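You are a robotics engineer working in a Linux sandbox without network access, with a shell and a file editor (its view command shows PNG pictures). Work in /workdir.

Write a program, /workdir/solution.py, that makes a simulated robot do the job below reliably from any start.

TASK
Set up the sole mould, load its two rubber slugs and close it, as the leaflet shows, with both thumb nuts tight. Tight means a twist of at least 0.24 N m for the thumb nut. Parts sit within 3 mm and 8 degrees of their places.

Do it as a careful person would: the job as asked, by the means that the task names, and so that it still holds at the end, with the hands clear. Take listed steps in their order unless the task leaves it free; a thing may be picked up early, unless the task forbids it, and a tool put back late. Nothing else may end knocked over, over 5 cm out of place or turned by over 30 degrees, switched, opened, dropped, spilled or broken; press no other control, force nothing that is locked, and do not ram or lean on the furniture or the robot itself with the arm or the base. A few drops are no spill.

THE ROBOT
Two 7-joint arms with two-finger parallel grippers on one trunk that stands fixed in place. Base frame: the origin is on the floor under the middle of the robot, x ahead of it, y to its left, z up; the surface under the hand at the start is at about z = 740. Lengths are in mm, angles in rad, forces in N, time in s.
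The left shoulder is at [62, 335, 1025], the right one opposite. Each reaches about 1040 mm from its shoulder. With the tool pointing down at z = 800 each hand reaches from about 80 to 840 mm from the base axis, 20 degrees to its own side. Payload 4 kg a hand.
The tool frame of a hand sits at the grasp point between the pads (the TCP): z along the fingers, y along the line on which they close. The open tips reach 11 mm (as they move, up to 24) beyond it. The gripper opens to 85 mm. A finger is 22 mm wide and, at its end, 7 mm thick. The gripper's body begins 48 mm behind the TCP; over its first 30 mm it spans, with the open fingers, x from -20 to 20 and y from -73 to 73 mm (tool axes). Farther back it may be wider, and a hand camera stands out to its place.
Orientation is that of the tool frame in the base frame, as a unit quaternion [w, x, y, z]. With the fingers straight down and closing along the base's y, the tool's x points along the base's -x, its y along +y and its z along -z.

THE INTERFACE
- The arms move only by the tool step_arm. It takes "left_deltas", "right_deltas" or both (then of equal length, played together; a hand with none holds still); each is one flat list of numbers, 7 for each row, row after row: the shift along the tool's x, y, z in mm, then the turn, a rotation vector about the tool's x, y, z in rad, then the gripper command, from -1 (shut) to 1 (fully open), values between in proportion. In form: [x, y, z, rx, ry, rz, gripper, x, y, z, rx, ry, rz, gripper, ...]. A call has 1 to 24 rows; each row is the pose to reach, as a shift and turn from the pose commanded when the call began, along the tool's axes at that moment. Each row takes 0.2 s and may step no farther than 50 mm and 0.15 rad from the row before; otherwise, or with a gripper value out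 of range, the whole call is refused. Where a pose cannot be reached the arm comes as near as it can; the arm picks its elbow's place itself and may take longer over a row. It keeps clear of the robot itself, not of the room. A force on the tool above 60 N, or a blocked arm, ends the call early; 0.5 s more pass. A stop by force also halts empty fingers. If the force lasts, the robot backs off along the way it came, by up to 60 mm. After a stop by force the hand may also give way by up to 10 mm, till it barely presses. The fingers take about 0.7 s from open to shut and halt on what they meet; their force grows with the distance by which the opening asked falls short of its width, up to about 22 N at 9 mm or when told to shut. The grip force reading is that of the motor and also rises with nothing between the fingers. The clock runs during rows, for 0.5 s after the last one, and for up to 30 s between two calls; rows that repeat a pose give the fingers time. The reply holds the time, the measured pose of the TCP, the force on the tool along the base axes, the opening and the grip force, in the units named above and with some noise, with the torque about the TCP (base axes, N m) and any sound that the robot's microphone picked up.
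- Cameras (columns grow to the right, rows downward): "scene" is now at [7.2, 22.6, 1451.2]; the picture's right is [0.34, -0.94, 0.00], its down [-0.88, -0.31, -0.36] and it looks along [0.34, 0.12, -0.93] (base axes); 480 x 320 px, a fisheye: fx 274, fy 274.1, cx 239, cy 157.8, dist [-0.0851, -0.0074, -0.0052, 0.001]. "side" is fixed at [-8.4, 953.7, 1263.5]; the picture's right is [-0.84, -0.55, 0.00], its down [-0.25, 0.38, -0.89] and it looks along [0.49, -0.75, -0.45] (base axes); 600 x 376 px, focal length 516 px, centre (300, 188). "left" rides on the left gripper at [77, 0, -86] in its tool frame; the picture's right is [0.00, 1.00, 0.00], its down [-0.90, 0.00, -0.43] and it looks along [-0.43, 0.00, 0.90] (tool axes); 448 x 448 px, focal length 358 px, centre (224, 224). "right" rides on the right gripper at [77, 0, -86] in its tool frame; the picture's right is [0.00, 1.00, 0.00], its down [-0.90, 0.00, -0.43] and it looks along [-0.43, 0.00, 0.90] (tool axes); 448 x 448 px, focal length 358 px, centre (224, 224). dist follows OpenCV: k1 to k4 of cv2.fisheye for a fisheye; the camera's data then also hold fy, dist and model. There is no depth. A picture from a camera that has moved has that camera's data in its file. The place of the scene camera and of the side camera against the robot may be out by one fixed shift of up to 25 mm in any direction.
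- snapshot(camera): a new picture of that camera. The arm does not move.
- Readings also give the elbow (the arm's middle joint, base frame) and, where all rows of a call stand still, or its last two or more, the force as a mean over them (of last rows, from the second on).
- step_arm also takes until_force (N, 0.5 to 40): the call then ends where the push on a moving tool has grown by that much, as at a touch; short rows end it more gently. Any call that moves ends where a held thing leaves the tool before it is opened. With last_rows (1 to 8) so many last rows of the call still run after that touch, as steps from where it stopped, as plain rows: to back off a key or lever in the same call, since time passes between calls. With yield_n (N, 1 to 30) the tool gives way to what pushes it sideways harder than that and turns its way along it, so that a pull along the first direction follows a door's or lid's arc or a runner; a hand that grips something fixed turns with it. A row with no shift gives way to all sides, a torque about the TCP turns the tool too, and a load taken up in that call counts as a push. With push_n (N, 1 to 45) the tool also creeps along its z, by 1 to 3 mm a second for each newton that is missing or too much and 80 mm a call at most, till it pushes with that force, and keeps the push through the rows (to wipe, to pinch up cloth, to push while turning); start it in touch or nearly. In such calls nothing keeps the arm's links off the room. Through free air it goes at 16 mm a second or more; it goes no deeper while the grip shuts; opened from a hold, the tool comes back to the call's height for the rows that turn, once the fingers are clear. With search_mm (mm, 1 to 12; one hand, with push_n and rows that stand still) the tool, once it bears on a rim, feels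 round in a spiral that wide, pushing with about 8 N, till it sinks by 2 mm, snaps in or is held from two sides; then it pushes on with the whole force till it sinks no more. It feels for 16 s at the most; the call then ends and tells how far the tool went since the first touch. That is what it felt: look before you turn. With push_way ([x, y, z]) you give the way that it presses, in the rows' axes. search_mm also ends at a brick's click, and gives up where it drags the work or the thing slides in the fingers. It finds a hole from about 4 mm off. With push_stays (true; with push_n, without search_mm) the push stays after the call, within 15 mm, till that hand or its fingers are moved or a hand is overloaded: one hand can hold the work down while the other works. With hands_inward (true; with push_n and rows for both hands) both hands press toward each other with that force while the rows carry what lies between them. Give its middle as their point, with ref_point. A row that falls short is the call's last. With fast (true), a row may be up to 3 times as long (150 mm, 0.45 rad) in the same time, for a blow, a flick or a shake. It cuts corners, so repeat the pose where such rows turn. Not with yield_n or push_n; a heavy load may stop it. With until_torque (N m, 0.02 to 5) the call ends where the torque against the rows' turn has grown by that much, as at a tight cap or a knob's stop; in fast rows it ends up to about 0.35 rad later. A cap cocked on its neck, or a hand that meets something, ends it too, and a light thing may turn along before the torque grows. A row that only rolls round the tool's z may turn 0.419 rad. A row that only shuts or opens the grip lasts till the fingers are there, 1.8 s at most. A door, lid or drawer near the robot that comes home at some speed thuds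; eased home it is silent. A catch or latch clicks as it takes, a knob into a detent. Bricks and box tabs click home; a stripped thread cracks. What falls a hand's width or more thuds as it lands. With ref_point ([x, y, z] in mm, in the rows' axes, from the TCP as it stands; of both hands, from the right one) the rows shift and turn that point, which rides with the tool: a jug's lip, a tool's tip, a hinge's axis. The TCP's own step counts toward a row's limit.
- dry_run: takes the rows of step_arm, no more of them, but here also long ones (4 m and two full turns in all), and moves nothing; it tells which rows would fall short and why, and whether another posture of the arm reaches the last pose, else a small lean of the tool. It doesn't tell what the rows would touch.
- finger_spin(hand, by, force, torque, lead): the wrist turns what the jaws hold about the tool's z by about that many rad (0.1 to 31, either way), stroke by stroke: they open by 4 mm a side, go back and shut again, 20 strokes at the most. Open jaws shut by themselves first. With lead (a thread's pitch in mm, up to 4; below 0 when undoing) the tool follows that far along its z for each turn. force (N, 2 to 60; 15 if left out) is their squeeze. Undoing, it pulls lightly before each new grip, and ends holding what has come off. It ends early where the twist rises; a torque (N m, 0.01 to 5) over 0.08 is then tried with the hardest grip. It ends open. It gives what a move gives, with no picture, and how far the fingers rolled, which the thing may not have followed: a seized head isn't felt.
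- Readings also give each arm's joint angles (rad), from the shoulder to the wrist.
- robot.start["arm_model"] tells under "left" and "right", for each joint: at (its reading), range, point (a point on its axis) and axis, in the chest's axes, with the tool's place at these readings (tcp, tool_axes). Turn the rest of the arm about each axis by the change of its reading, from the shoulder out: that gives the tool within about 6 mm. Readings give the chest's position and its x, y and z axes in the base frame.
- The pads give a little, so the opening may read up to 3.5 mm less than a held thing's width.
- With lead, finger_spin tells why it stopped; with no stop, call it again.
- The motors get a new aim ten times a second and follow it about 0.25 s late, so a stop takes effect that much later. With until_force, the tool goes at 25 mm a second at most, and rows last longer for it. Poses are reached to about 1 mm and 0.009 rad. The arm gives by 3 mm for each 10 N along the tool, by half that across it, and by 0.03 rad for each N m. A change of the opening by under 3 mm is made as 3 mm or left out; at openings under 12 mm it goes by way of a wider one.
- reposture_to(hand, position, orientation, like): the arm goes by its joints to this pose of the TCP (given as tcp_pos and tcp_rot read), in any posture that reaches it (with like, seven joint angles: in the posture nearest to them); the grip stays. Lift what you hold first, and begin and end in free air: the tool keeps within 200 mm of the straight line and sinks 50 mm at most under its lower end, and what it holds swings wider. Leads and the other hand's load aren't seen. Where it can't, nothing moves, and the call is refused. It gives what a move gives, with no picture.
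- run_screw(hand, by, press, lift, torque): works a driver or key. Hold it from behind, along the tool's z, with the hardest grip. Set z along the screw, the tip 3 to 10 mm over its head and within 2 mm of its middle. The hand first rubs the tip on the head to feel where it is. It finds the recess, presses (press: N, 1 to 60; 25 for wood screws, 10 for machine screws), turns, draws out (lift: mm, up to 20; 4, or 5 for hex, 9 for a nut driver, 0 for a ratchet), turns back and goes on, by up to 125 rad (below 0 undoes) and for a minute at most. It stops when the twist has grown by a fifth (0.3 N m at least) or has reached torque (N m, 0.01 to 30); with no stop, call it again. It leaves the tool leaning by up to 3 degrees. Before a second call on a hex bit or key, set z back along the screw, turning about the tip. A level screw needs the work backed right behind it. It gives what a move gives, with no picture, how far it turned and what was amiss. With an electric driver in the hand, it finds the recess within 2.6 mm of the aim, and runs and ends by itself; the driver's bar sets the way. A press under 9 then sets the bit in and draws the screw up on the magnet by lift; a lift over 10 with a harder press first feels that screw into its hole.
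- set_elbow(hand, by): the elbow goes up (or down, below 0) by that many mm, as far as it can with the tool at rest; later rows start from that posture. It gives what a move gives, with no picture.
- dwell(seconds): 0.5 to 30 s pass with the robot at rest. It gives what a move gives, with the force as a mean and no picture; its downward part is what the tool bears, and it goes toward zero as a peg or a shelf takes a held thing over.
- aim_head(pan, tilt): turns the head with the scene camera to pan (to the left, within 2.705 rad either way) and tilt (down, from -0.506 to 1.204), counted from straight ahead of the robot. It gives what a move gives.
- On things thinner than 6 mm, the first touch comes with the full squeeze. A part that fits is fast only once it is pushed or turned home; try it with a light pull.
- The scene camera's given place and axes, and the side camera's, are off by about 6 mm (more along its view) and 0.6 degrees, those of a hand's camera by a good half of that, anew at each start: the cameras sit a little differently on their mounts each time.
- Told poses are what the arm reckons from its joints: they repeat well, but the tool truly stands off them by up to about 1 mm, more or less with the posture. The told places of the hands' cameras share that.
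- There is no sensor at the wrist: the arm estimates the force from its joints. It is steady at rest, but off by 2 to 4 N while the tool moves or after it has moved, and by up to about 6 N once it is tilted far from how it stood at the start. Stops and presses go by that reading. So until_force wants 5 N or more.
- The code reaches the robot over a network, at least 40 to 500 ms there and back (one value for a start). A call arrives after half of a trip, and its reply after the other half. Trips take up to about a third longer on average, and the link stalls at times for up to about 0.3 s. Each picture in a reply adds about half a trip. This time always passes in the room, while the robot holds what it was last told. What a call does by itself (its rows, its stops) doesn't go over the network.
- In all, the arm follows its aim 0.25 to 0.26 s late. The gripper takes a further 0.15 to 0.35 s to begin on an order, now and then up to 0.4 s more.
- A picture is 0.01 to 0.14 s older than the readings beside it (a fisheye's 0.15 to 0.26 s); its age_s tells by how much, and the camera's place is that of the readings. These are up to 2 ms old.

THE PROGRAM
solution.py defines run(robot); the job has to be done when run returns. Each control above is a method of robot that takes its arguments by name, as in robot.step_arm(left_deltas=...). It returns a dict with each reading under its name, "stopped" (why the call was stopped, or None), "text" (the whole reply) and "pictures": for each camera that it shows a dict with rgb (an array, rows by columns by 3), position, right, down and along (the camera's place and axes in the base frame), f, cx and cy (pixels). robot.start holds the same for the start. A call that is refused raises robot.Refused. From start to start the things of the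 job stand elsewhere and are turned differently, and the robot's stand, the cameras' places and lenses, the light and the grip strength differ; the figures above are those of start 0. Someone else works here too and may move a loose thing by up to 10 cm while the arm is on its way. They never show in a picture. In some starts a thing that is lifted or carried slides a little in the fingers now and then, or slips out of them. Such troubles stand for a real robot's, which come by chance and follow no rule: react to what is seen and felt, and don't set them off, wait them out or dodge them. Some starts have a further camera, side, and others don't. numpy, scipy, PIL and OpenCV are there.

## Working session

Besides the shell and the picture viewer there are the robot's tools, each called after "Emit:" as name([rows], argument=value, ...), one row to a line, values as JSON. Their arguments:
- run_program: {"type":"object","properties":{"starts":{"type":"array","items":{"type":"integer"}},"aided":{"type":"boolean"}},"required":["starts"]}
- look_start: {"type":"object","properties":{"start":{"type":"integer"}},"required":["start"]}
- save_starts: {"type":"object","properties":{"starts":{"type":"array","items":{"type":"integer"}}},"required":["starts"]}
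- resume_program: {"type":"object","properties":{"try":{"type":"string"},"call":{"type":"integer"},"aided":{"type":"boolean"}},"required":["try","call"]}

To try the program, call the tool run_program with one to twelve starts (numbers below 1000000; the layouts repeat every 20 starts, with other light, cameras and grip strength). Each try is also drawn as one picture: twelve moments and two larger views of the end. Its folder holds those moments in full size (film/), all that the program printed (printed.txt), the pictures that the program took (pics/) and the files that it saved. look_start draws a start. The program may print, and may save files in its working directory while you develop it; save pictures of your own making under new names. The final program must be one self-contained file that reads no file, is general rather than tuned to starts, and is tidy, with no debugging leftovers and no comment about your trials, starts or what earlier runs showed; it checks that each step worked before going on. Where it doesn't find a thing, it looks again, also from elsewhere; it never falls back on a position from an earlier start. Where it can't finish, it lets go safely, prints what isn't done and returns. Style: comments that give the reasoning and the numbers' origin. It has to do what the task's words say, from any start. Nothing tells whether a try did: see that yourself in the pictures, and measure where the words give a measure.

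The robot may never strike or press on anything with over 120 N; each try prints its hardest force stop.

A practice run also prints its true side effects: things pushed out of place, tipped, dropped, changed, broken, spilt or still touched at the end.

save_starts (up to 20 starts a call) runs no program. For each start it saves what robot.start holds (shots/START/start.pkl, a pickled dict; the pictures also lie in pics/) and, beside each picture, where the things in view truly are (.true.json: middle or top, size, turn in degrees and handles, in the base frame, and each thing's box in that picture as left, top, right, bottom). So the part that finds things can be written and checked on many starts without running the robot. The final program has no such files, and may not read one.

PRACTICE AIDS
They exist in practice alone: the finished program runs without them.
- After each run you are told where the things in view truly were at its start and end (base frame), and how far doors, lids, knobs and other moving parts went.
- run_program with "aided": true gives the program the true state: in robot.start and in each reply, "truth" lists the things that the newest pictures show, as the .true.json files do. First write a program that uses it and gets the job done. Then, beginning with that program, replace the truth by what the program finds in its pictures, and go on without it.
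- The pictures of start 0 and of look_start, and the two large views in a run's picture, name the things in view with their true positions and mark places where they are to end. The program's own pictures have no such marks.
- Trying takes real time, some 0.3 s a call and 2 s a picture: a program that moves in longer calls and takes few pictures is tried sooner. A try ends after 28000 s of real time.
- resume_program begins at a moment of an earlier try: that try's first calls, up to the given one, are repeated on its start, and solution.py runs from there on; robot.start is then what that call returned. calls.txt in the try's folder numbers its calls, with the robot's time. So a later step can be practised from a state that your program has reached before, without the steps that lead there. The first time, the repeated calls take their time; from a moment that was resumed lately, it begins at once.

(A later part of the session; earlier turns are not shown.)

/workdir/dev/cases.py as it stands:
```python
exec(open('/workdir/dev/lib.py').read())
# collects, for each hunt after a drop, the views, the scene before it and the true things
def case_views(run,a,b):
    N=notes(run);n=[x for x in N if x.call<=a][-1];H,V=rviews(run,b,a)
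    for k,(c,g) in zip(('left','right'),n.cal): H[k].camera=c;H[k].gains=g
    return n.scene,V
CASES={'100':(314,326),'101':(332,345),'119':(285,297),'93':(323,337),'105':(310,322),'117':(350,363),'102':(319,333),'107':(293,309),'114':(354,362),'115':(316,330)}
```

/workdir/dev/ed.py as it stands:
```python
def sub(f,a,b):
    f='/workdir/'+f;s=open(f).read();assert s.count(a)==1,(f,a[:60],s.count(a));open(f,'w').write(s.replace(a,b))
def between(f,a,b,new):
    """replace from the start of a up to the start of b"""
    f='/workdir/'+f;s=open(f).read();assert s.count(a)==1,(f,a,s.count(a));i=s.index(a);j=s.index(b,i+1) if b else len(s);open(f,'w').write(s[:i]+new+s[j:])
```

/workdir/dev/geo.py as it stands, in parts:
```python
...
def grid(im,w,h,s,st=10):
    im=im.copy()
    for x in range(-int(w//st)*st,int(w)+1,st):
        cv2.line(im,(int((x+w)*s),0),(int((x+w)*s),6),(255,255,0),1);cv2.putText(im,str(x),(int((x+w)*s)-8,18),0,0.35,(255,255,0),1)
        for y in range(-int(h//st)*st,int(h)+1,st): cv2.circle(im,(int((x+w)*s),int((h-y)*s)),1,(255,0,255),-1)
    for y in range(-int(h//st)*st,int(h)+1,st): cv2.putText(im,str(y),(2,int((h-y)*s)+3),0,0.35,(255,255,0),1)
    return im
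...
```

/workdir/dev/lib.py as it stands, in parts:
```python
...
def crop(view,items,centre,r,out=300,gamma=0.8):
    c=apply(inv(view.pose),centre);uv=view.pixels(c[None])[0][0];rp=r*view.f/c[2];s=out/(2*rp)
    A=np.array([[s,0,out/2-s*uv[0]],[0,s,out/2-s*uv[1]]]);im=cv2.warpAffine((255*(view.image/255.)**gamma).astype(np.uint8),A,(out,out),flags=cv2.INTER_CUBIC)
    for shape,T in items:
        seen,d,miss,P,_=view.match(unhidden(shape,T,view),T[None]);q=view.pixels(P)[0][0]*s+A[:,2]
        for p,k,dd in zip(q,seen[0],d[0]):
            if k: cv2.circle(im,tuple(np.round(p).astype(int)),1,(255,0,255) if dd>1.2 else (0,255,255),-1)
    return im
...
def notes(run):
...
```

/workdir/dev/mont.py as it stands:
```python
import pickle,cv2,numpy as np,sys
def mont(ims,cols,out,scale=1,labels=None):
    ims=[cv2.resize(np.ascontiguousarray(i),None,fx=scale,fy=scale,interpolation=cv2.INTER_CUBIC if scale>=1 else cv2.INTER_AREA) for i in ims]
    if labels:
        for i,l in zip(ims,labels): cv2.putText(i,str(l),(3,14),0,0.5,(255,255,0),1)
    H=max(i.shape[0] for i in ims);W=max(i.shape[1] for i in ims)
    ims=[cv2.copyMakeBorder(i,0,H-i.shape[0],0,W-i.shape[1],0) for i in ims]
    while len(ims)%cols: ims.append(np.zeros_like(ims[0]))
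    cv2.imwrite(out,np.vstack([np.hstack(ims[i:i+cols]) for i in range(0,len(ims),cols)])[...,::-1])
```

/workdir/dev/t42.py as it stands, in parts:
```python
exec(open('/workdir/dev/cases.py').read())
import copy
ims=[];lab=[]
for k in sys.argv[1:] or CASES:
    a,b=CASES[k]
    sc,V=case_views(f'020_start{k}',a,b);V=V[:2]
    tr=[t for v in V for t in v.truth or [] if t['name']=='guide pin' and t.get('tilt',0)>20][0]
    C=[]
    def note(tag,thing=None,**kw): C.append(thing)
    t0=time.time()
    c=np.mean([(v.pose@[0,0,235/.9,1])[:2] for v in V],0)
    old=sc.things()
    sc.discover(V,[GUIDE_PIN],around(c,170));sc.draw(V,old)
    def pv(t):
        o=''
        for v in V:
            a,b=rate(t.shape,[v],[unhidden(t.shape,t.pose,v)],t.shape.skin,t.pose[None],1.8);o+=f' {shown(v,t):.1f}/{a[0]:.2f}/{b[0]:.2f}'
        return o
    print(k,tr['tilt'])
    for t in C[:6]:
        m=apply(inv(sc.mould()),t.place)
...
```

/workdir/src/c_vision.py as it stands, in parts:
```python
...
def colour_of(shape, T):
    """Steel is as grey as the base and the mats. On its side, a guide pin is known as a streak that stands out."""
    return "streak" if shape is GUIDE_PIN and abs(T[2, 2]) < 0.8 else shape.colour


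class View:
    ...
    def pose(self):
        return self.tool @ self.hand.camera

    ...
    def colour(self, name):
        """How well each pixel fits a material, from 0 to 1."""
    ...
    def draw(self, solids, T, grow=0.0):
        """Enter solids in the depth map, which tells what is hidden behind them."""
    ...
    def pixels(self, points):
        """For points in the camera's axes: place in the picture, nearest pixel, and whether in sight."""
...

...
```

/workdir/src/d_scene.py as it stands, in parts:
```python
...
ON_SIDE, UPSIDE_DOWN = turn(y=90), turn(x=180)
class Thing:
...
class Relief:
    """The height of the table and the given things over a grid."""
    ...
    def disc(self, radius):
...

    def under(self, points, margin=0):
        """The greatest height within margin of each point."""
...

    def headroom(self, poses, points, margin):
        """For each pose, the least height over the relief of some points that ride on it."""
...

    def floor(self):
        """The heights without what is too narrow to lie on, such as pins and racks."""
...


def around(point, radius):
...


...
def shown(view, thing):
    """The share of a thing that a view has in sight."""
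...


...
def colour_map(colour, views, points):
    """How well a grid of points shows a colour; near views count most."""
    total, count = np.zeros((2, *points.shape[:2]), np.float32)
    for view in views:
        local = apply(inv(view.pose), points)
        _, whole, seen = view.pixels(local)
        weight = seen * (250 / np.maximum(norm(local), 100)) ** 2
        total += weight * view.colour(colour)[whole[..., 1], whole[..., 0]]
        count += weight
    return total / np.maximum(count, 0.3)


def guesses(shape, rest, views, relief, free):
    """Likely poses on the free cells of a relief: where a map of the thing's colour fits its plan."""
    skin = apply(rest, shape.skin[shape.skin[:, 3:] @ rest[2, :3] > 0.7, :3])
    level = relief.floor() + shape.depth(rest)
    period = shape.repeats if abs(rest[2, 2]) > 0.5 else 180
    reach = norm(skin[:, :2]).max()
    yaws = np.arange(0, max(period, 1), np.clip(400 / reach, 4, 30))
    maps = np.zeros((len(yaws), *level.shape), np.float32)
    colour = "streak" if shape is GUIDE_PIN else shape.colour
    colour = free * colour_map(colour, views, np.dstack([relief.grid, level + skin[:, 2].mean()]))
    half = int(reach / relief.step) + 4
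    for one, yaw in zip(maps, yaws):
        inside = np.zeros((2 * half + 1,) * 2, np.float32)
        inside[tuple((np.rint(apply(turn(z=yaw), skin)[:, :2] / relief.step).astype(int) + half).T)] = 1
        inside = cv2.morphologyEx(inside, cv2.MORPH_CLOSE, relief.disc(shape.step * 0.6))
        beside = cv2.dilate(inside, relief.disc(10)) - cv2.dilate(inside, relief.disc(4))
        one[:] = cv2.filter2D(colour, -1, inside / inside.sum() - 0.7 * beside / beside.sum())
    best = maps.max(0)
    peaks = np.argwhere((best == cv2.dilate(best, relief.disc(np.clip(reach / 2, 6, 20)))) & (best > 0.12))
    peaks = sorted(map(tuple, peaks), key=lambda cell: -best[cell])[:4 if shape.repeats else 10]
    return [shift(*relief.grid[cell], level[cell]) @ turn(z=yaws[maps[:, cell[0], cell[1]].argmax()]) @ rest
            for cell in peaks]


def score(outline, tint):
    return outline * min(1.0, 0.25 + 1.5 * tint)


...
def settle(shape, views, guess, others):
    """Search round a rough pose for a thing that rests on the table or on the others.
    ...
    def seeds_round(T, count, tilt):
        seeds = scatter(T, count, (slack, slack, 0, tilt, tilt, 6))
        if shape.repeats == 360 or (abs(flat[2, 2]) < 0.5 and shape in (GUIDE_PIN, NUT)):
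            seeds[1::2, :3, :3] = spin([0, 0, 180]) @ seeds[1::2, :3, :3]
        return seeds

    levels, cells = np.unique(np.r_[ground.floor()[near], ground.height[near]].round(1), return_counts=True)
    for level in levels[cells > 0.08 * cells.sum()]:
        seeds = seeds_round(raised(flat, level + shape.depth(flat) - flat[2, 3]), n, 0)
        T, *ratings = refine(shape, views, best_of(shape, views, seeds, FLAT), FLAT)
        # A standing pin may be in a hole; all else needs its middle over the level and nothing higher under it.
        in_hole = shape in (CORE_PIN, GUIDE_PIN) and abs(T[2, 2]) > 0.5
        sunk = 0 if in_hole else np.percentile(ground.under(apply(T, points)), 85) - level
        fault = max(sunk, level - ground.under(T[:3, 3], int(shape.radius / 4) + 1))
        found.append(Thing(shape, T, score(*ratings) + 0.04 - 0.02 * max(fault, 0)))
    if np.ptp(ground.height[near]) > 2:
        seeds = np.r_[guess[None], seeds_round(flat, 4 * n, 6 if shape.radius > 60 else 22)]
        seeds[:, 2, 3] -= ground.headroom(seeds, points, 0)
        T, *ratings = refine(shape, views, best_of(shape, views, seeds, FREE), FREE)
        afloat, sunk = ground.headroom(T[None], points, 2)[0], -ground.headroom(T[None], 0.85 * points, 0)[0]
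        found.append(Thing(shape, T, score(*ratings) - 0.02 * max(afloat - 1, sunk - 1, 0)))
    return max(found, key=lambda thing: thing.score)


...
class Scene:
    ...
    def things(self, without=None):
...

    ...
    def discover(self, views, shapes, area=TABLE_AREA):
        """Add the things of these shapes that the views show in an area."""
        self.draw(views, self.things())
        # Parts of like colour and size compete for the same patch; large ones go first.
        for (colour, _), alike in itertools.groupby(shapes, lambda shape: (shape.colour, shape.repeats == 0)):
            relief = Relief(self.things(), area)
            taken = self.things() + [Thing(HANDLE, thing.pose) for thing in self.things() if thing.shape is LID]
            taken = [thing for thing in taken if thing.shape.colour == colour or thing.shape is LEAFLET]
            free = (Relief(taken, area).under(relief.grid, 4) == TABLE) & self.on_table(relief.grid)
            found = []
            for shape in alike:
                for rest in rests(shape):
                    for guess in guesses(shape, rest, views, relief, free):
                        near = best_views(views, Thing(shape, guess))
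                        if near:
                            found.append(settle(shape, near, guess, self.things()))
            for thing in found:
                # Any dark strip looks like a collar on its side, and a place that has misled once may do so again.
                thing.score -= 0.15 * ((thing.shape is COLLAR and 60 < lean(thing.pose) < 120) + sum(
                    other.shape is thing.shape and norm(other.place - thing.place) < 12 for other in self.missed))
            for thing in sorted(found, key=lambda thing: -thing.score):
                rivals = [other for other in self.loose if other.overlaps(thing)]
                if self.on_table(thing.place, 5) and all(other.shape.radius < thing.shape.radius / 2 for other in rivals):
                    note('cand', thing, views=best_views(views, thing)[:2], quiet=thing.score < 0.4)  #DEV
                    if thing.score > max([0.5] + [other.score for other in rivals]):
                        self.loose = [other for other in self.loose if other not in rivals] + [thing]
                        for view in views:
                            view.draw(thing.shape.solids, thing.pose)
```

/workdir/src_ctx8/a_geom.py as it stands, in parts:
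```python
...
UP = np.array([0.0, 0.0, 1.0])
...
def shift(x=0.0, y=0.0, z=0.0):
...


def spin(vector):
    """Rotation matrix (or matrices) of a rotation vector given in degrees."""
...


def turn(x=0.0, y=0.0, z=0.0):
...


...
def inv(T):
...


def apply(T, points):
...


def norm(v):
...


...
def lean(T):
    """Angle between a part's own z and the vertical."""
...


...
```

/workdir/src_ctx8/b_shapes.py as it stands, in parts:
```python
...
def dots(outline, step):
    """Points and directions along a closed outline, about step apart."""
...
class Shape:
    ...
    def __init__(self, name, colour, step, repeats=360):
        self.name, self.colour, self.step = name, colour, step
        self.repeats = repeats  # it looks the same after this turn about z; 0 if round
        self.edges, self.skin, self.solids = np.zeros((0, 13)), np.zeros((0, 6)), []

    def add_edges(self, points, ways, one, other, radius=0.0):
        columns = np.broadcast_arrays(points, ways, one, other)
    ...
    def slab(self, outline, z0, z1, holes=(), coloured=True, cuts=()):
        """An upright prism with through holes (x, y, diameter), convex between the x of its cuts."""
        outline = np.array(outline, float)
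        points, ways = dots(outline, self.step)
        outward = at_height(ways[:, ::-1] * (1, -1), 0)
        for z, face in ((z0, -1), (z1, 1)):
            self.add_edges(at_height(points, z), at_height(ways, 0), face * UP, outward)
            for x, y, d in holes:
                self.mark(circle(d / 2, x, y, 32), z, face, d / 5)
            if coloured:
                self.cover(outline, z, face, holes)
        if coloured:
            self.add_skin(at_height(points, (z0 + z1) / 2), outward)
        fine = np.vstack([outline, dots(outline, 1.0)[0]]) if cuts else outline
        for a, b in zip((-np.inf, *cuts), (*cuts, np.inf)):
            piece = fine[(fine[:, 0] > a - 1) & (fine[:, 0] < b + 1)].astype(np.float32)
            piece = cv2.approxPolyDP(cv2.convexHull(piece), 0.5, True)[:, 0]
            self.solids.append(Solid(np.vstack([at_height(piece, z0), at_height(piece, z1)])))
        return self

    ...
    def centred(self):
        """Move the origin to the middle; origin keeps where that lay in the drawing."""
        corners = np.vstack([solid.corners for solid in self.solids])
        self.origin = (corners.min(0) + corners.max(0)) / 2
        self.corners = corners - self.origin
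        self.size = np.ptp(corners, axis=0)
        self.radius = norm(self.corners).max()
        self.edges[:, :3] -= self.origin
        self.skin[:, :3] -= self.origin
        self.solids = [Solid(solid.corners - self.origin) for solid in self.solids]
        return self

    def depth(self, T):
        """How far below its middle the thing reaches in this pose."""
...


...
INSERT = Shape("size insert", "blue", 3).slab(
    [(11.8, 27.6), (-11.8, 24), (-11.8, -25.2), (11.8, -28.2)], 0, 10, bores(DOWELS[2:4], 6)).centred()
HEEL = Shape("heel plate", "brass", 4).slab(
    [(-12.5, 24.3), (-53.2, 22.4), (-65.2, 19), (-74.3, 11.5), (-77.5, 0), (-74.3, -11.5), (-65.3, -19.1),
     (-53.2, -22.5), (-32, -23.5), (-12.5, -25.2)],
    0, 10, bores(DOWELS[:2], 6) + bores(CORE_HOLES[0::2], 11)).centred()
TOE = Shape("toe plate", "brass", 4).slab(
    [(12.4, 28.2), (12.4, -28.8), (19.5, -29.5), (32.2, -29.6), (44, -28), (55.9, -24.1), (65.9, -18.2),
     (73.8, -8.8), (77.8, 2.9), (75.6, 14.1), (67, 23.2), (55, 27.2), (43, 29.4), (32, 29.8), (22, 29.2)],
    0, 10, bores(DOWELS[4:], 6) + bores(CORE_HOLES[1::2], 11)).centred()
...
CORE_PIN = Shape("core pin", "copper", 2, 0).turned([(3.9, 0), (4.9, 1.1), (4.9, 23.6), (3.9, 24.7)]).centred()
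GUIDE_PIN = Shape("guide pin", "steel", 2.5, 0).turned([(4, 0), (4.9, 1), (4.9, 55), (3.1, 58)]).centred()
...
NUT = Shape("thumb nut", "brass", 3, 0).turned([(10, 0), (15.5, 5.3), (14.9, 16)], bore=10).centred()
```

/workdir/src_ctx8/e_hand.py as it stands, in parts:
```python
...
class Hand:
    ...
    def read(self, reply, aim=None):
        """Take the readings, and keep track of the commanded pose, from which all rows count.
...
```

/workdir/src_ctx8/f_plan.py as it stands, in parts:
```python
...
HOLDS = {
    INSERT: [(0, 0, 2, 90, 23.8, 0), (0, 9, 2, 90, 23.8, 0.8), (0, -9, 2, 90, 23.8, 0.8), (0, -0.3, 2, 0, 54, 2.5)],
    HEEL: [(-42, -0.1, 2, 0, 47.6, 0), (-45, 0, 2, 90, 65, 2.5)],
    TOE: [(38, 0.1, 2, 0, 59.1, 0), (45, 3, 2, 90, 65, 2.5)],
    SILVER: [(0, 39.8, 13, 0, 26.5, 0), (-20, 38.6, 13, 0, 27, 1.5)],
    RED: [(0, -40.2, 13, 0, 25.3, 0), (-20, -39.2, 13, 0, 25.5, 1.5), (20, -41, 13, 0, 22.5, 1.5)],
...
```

```bash
cd /workdir && cat > dev/t43.py <<'E'
exec(open('/workdir/dev/cases.py').read())
ims=[];lab=[]
for k in sys.argv[1:]:
    a,b=CASES[k]
    sc,V=case_views(f'020_start{k}',a,b);V=V[:2]
    tr=[t for v in V for t in v.truth or [] if t['name']=='guide pin' and t.get('tilt',0)>20][0];c=np.array(tr['centre'],float)
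    sc.draw(V,sc.things())
    for v in V:
        ims.append(crop(v,[],c,55,260));im=v.image
        v.image=np.dstack([(v.colour('streak').astype(float)*255).astype(np.uint8)]*3);ims.append(crop(v,[],c,55,260,1));v.image=im
    r=Relief(sc.things(),around(c,55));m=colour_map('streak',V,np.dstack([r.grid,r.floor()+9]))
    ims.append(cv2.resize(np.dstack([(m*255).astype(np.uint8)]*3),(260,260),interpolation=0))
    ims.append(cv2.resize(np.dstack([((r.floor()-740)*8).clip(0,255).astype(np.uint8)]*3),(260,260),interpolation=0))
mont(ims,6,'/workdir/dev/o.png')
E
python3 dev/t43.py 93 105 102 117
```

```text
(no output)
```

View /workdir/dev/o.png

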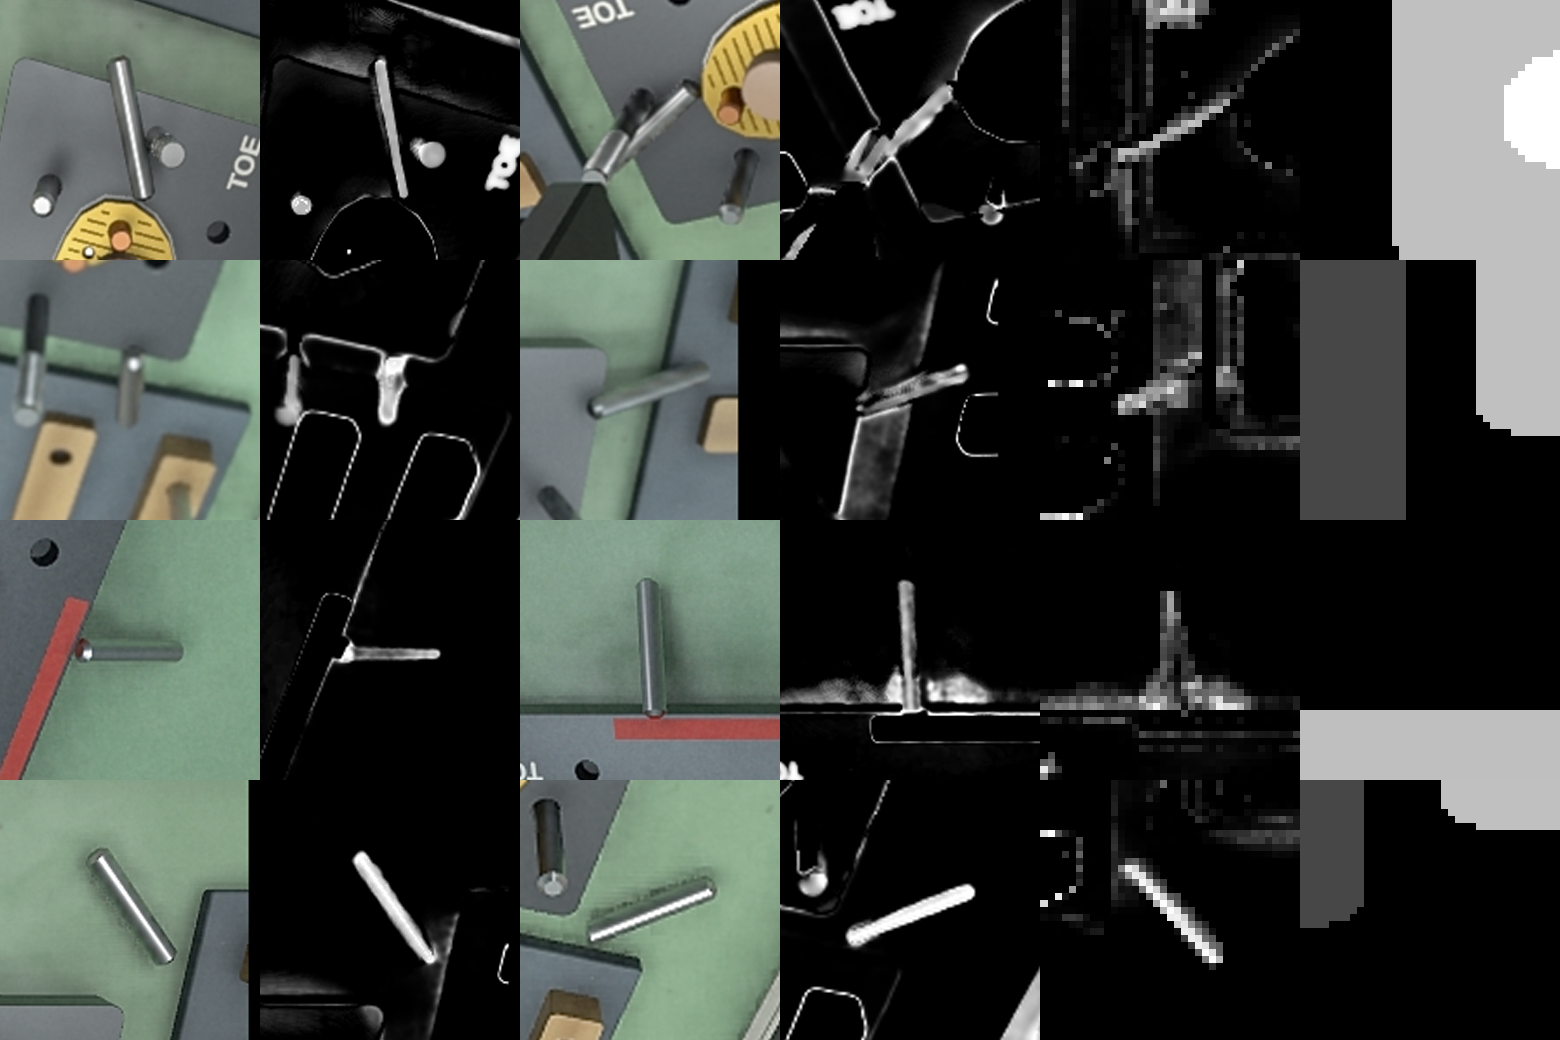

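```bash
cd /workdir && python3 - <<'E'
exec(open('dev/ed.py').read())
sub('src/b_shapes.py','''        self.edges, self.skin, self.solids = np.zeros((0, 13)), np.zeros((0, 6)), []
''','''        self.edges, self.skin, self.solids = np.zeros((0, 13)), np.zeros((0, 6)), []
        self.holes = []
''')
sub('src/b_shapes.py','''        points, ways = dots(outline, self.step)
        outward =''','''        self.holes += [(x, y, z1) for x, y, _ in holes]
        points, ways = dots(outline, self.step)
        outward =''')
sub('src/b_shapes.py','''        self.skin[:, :3] -= self.origin
''','''        self.skin[:, :3] -= self.origin
        self.holes = np.reshape(self.holes, (-1, 3)) - self.origin
''')
sub('src/c_vision.py','abs(T[2, 2]) < 0.8 else','abs(T[2, 2]) < 0.97 else')
between('src/d_scene.py','def guesses(','def score(','''def peaks(values, disc, count):
    """The cells of a map's highest local maxima."""
    cells = np.argwhere((values == cv2.dilate(values, disc)) & (values > 0.12))
    return sorted(map(tuple, cells), key=lambda cell: -values[cell])[:count]


def fallen_pins(views, relief, free):
    """Likely poses of a guide pin on its side: a streak shows along it, but not beside it or beyond its ends.

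    It often leans on an edge, so at each cell and heading it gets the slope that lets it sink lowest.
    """
    along, slopes = np.linspace(-24, 24, 9), np.array([0, 9, -9, 18, -18, 27, -27, 38, -38])
    probes = np.array([(0, 0, s) for s in (*along, -41, -35, 35, 41)] + list(itertools.product([0], (-10, 10), (-16, 0, 16))))
    weights = np.repeat([1 / 9, -1 / 4, -0.7 / 6], [9, 4, 6])
    best, poses = np.zeros(free.shape, np.float32), np.tile(np.eye(4), (*free.shape, 1, 1))
    for yaw in range(0, 180, 9):
        axes = spin(yaw * UP) @ spin(np.outer(90 - slopes, (0, 1, 0)))
        ground = relief.under(relief.grid[:, :, None] + np.outer(along, axes[0, :2, 2]))
        heights = (ground[:, :, None] - np.outer(np.tan(np.radians(slopes)), along)).max(-1)
        places, turned = np.dstack([relief.grid, heights.min(-1) + 5]), axes[heights.argmin(-1)]
        values = free * (colour_map("streak", views, places[:, :, None] + probes @ turned.swapaxes(2, 3)) @ weights)
        better = values > best
        best[better], poses[better, :3, 3], poses[better, :3, :3] = values[better], places[better], turned[better]
    return [poses[cell] for cell in peaks(best, relief.disc(15), 6)]


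def guesses(shape, rest, views, relief, free):
    """Likely poses on the free cells of a relief: where a map of the thing's colour fits its plan."""
    if shape is GUIDE_PIN and rest is ON_SIDE:
        return fallen_pins(views, relief, free)
    skin = apply(rest, shape.skin[shape.skin[:, 3:] @ rest[2, :3] > 0.7, :3])
    level = relief.floor() + shape.depth(rest)
    period = shape.repeats if abs(rest[2, 2]) > 0.5 else 180
    reach = norm(skin[:, :2]).max()
    yaws = np.arange(0, max(period, 1), np.clip(400 / reach, 4, 30))
    maps = np.zeros((len(yaws), *level.shape), np.float32)
    colour = "streak" if shape is GUIDE_PIN else shape.colour
    colour = free * colour_map(colour, views, np.dstack([relief.grid, level + skin[:, 2].mean()]))
    half = int(reach / relief.step) + 4
    for one, yaw in zip(maps, yaws):
        inside = np.zeros((2 * half + 1,) * 2, np.float32)
        inside[tuple((np.rint(apply(turn(z=yaw), skin)[:, :2] / relief.step).astype(int) + half).T)] = 1
        inside = cv2.morphologyEx(inside, cv2.MORPH_CLOSE, relief.disc(shape.step * 0.6))
        beside = cv2.dilate(inside, relief.disc(10)) - cv2.dilate(inside, relief.disc(4))
        one[:] = cv2.filter2D(colour, -1, inside / inside.sum() - 0.7 * beside / beside.sum())
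    return [shift(*relief.grid[cell], level[cell]) @ turn(z=yaws[maps[:, cell[0], cell[1]].argmax()]) @ rest
            for cell in peaks(maps.max(0), relief.disc(np.clip(reach / 2, 6, 20)), 4 if shape.repeats else 10)]


''')
sub('src/d_scene.py','np.zeros((2, *points.shape[:2]), np.float32)','np.zeros((2, *points.shape[:-1]), np.float32)')
sub('src/d_scene.py','''        if shape.repeats == 360 or (abs(flat[2, 2]) < 0.5 and shape in (GUIDE_PIN, NUT)):
            seeds[1::2, :3, :3] = spin([0, 0, 180]) @ seeds[1::2, :3, :3]
''','''        if shape.repeats == 360 or (abs(flat[2, 2]) < 0.5 and shape in (GUIDE_PIN, NUT)):
            seeds[1::2] = seeds[1::2] @ (turn(z=180) if shape.repeats else UPSIDE_DOWN)  # end for end
''')
sub('src/d_scene.py','''        in_hole = shape in (CORE_PIN, GUIDE_PIN) and abs(T[2, 2]) > 0.5
''','''        in_hole = shape in (CORE_PIN, GUIDE_PIN) and abs(T[2, 2]) > 0.5 and any(
            (norm(apply(other.pose, other.shape.holes)[:, :2] - T[:2, 3]) < 4).any() for other in others)
''')
sub('src/d_scene.py','''        seeds = np.r_[guess[None], seeds_round(flat, 4 * n, 6 if shape.radius > 60 else 22)]
''','''        seeds = np.r_[seeds_round(guess, n, 3), seeds_round(flat, 4 * n, 6 if shape.radius > 60 else 22)]
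''')
E
python3 dev/t42.py | cut -c1-250
```

```text
100 90
   0.77 d1 t90 [32 60  5]  1.0/0.69/0.65 1.0/0.78/0.79 TRUE
   0.63 d128 t0 [105 -41  29]  0.1/0.14/0.00 1.0/0.59/0.96 
   0.61 d134 t8 [126 156  16]  0.9/0.61/0.79 0.0/0.00/0.00 
   0.60 d219 t90 [-164  158  -19]  0.2/0.44/0.76 0.3/0.71/0.82 
101 90
   0.89 d43 t71 [115 161  -3]  0.8/0.00/0.00 0.2/0.89/0.71 
   0.67 d1 t90 [129 124 -19]  1.0/0.75/0.69 1.0/0.52/0.63 TRUE
119 90
   0.77 d2 t90 [  92 -109  -19]  1.0/0.80/0.67 0.4/0.59/0.92 TRUE
   0.68 d20 t45 [  90 -110    1]  1.0/0.70/0.99 0.0/0.18/0.00 
   0.64 d25 t3 [ 104 -110    4]  1.0/0.64/0.96 0.0/0.02/0.00 
   0.62 d265 t80 [151 151 -14]  0.1/0.70/0.74 0.0/0.00/0.00 
   0.60 d44 t13 [  83 -134   15]  1.0/0.60/0.93 0.0/0.00/0.00 
93 90
   0.74 d306 t69 [-164  157   -9]  0.0/0.00/0.00 0.0/0.74/0.87 
   0.67 d30 t9 [122  22  28]  1.0/0.67/0.94 0.0/0.04/0.00 
   0.67 d282 t40 [-133  162   12]  0.9/0.67/0.92 0.0/0.00/0.00 
   0.64 d155 t44 [171 152   6]  0.0/0.00/0.00 1.0/0.64/0.79 
   0.61 d24 t0 [104  11  29]  1.0/0.57/0.92 0.7/0.14/0.00 
105 71
   0.66 d2 t70 [141  48  -4]  1.0/0.68/0.78 1.0/0.66/0.50 TRUE
   0.63 d55 t1 [176  79  26]  1.0/0.63/0.93 0.0/0.00/0.00 
   0.62 d181 t79 [ -1 161  -7]  1.0/0.67/0.65 0.0/0.00/0.00 
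117 90
   0.74 d3 t90 [122 101 -19]  1.0/0.65/0.51 1.0/0.74/0.90 TRUE
   0.58 d275 t0 [-106  -40   29]  0.1/0.10/0.00 1.0/0.54/1.00 
102 63
   0.74 d335 t90 [-169  167  -19]  0.1/0.70/0.88 0.0/0.00/0.00 
   0.73 d1 t116 [ 43 -92  -8]  1.0/0.79/0.51 1.0/0.68/0.55 TRUE
107 90
   0.75 d1 t90 [ 94 -45   5]  1.0/0.72/0.45 1.0/0.70/0.68 TRUE
   0.70 d308 t70 [-156  137    3]  0.1/0.09/0.00 0.1/0.70/0.88 
   0.54 d174 t7 [ -65 -116   21]  0.0/0.29/0.00 1.0/0.54/0.97 
114 90
   0.77 d173 t106 [104 160  -4]  0.1/0.77/0.84 0.0/0.00/0.00 
   0.64 d1 t90 [163  -4 -10]  1.0/0.65/0.58 1.0/0.64/0.34 TRUE
   0.54 d182 t29 [228 165  20]  0.5/0.71/0.00 0.5/0.25/0.87 
115 90
   0.87 d113 t50 [126 152   0]  0.2/0.87/0.69 0.0/0.02/0.54 
   0.86 d1 t90 [133  41 -19]  0.3/0.58/0.56 1.0/0.82/0.63 TRUE
   0.65 d49 t0 [127  51  29]  0.0/0.00/0.00 1.0/0.61/0.96 
   0.52 d235 t4 [ -24 -129   21]  1.0/0.52/0.88 0.0/0.39/0.00 
```

```bash
cd /workdir && python3 - <<'E'
exec(open('dev/ed.py').read())
sub('src/d_scene.py','''        afloat, sunk = ground.headroom(T[None], points, 2)[0], -ground.headroom(T[None], 0.85 * points, 0)[0]
        found.append(Thing(shape, T, score(*ratings) - 0.02 * max(afloat - 1, sunk - 1, 0)))
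''','''        placed = apply(T, points)
        air = placed[:, 2] - ground.under(placed, 2)
        feet = cv2.convexHull(placed[air < max(air.min(), 0) + 3.5, :2].astype(np.float32))
        toppling = -cv2.pointPolygonTest(feet, tuple(T[:2, 3]), True) / 2
        sunk = -ground.headroom(T[None], 0.85 * points, 0)[0]
        found.append(Thing(shape, T, score(*ratings) - 0.02 * max(max(air.min(), sunk, toppling) - 1, 0)))
''')
sub('src/d_scene.py','''            for thing in found:
                # Any dark''','''            for thing in found:
                # One picture alone leaves much room for a chance likeness.
                thing.score -= 0.25 * max(1.4 - sum(shown(view, thing) for view in views), 0)
                # Any dark''')
E
python3 dev/t42.py | cut -c1-250; cat dev/tdisc.py
```

```text
100 90
   0.77 d1 t90 [32 60  5]  1.0/0.69/0.65 1.0/0.78/0.79 TRUE
   0.56 d128 t0 [105 -41  29]  0.1/0.14/0.00 1.0/0.59/0.96 
101 90
   0.67 d1 t90 [129 124 -19]  1.0/0.75/0.69 1.0/0.52/0.63 TRUE
   0.65 d43 t71 [115 161  -3]  0.8/0.00/0.00 0.2/0.89/0.71 
119 90
   0.77 d2 t90 [  92 -109  -19]  1.0/0.80/0.67 0.4/0.59/0.92 TRUE
   0.54 d25 t3 [ 104 -110    4]  1.0/0.64/0.96 0.0/0.02/0.00 
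93 90
   0.61 d24 t0 [104  11  29]  1.0/0.57/0.92 0.7/0.14/0.00 
   0.57 d30 t9 [122  22  28]  1.0/0.67/0.94 0.0/0.04/0.00 
105 71
   0.66 d2 t70 [141  48  -4]  1.0/0.68/0.78 1.0/0.66/0.50 TRUE
   0.53 d55 t1 [176  79  26]  1.0/0.63/0.93 0.0/0.00/0.00 
117 90
   0.74 d3 t90 [122 101 -19]  1.0/0.65/0.51 1.0/0.74/0.90 TRUE
102 63
   0.73 d1 t116 [ 43 -92  -8]  1.0/0.79/0.51 1.0/0.68/0.55 TRUE
107 90
   0.75 d1 t90 [ 94 -45   5]  1.0/0.72/0.45 1.0/0.70/0.68 TRUE
114 90
   0.64 d1 t90 [163  -4 -10]  1.0/0.65/0.58 1.0/0.64/0.34 TRUE
115 90
   0.83 d1 t90 [133  41 -19]  0.3/0.58/0.56 1.0/0.82/0.63 TRUE
   0.55 d49 t0 [127  51  29]  0.0/0.00/0.00 1.0/0.61/0.96 
exec(open('/workdir/dev/lib.py').read())
WANT={LID:1,SILVER:1,RED:1,TOE:1,HEEL:1,INSERT:1,NUT:2,SLUG:2,COLLAR:2,CORE_PIN:4}
for run in sys.argv[1:]:
    N=notes(run);S=[x for x in N if x.tag=='survey']
    if not S: continue
    n=S[0];H,V=rviews(run,n.call)
    for k,(c,g) in zip(('left','right'),n.cal): H[k].camera=c;H[k].gains=g
    T=[t for v in V for t in v.truth or []]
    sc=n.scene;sc.loose=sc.racked_pins();sc.discover(V,[s for s in PARTS if s is not GUIDE_PIN]);o=''
    for s,k in WANT.items():
        L=sc.kind(s);tr=[t['centre'] for t in T if NM.get(t['name']) is s]
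        bad=[t for t in L if tr and s not in(NUT,COLLAR) and norm(np.array(tr)-t.place).min()>8]
        if len(L)!=k or bad or min(t.score for t in L)<0.62: o+=f' | {s.name} '+' '.join(f"{t.score:.2f}{'!' if t in bad else ''}({t.place[0]:.0f},{t.place[1]:.0f},t{lean(t.pose):.0f})" for t in L)
    print(run,o,flush=True)
```

```bash
cd /workdir && cat > dev/t44.py <<'E'
exec(open('/workdir/dev/cases.py').read())
ims=[];lab=[]
for k in sys.argv[1:] or CASES:
    a,b=CASES[k]
    sc,V=case_views(f'020_start{k}',a,b);V=V[:2]
    tr=[t for v in V for t in v.truth or [] if t['name']=='guide pin' and t.get('tilt',0)>20][0];c=np.array(tr['centre'],float)
    sc.draw(V,sc.things());r=Relief(sc.things(),around(c,100))
    G=fallen_pins(V,r,r.height>0);g=min(G,key=lambda g:norm(g[:3,3]-c))
    t=settle(GUIDE_PIN,V,g,sc.things());print(k,[round(norm(g[:3,3]-c)) for g in G],round(lean(g)),t.score,t.place-c,round(lean(t.pose)))
    for v in V: ims.append(crop(v,[(GUIDE_PIN,t.pose)],c,40,380));lab.append(k)
mont(ims,4,'/workdir/dev/o.png',labels=lab)
E
python3 dev/t44.py 93 117 100 101
```

```text
93 [2, 95, 128, 55, 98, 35] 90 0.4861116442464583 [-0.44 -0.07 -0.1 ] 90
117 [2, 82, 72, 103, 84, 114] 90 0.7359362875208395 [-0.62  2.52 -0.11] 90
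100 [2, 95, 128, 88, 135, 127] 90 0.7741022558151527 [-0.51 -1.17 -0.09] 90
101 [55, 79, 103, 2, 56, 101] 90 0.6732254061299808 [ 0.74 -0.61 -0.09] 90
```

View /workdir/dev/o.png

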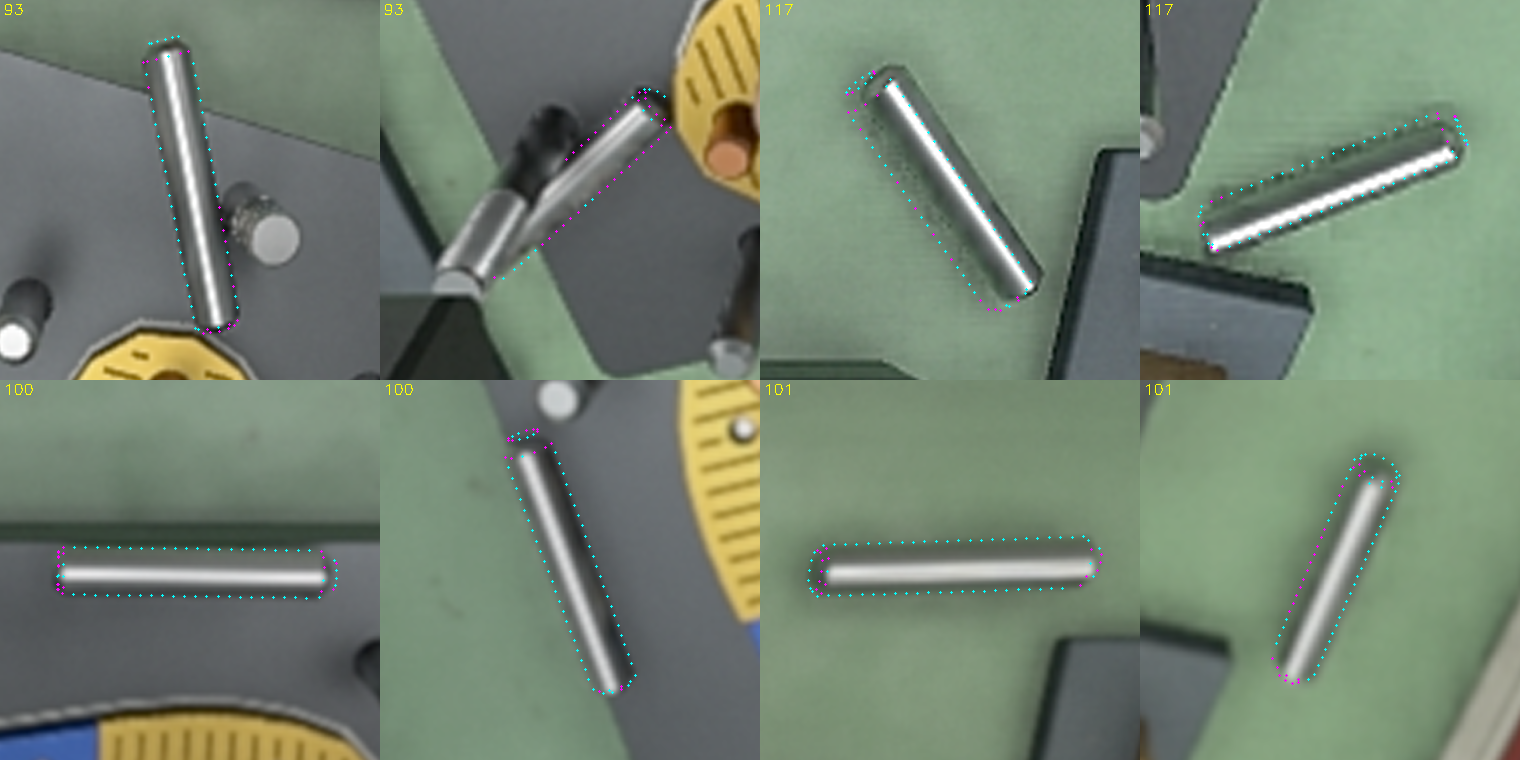

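```bash
cd /workdir && cat > dev/t45.py <<'E'
exec(open('/workdir/dev/lib.py').read())
import os
def contrast(v,t):
    x,y=HOLDS[t.shape][0][:2];o=t.shape.origin
    eye=apply(inv(t.pose),v.pose[:3,3]);face=np.sign(eye[2])
    g=np.arange(-7.5,7.6,.75);P=apply(t.pose,[(x+a-o[0],y+b-o[1],5*face) for a in g for b in g])
    _,w,seen=v.pixels(apply(inv(v.pose),P))
    if seen.mean()<.8: return None
    im=cv2.GaussianBlur(v.image[...,1].astype(np.float32),(0,0),.7)
    lo,hi=np.percentile(im[w[seen,1],w[seen,0]],(7,93))
    return round((hi-lo)/hi,2),round(norm(eye)),round(hi)
R={}
for run in sorted(glob.glob('/workdir/runs/01[5-7]_*')+glob.glob('/workdir/runs/020_*')):
    run=os.path.basename(run)
    if not os.path.exists(f'/workdir/runs/{run}/notes.pkl'): continue
    for n in notes(run):
        if n.tag=='measure' and n.thing.shape in(INSERT,HEEL,TOE) and n.thing.score>.45:
            up=not('t180' in n.text or 't179' in n.text)
            for v in n.views():
                c=contrast(v,n.thing)
                if c: R.setdefault((n.thing.shape.name,up,c[1]<170),[]).append((c,run[4:],n.call))
for k,l in sorted(R.items()): l.sort();print(k,len(l),l[:4],l[len(l)//2][0],l[-1][0])
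E
python3 dev/t45.py | sed 's/np.float[0-9]*//g' | cut -c1-330
```

```text
('heel plate', True, False) 41 [(((0.29), 209, 67), 'start115', 123), (((0.29), 211, 140), 'start92', 92), (((0.3), 206, 82), 'start105', 108), (((0.3), 212, 83), 'start85', 92)] ((0.4), 209, 102) ((0.66), 182, 118)
('heel plate', True, True) 33 [(((0.38), 162, 95), 'start92', 92), (((0.39), 161, 76), 'start101', 97), (((0.42), 163, 83), 'start90', 91), (((0.42), 165, 131), 'start85', 92)] ((0.5), 166, 184) ((0.6), 159, 216)
('size insert', False, False) 2 [(((0.11), 196, 50), 'start117', 122), (((0.12), 194, 102), 'start116', 97)] ((0.12), 194, 102) ((0.12), 194, 102)
('size insert', False, True) 2 [(((0.1), 155, 39), 'start116', 97), (((0.15), 159, 93), 'start117', 122)] ((0.15), 159, 93) ((0.15), 159, 93)
('size insert', True, False) 47 [(((0.22), 182, 30), 'start116', 148), (((0.37), 200, 194), 'start88', 73), (((0.37), 206, 91), 'start116', 139), (((0.4), 195, 150), 'start107', 72)] ((0.59), 191, 199) ((0.79), 191, 101)
('size insert', True, True) 35 [(((0.32), 162, 42), 'start116', 139), (((0.42), 163, 202), 'start40', 63), (((0.43), 167, 147), 'start100', 87), (((0.49), 167, 159), 'start73', 75)] ((0.73), 163, 170) ((0.83), 159, 118)
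('toe plate', True, False) 42 [(((0.26), 214, 106), 'start92', 114), (((0.3), 210, 79), 'start101', 123), (((0.3), 216, 73), 'start73', 205), (((0.31), 215, 145), 'start90', 113)] ((0.4), 212, 182) ((0.54), 213, 209)
('toe plate', True, True) 36 [(((0.34), 153, 70), 'start85', 112), (((0.35), 148, 76), 'start105', 133), (((0.39), 161, 74), 'start43', 109), (((0.41), 155, 113), 'start71', 114)] ((0.5), 161, 88) ((0.6), 159, 176)
```

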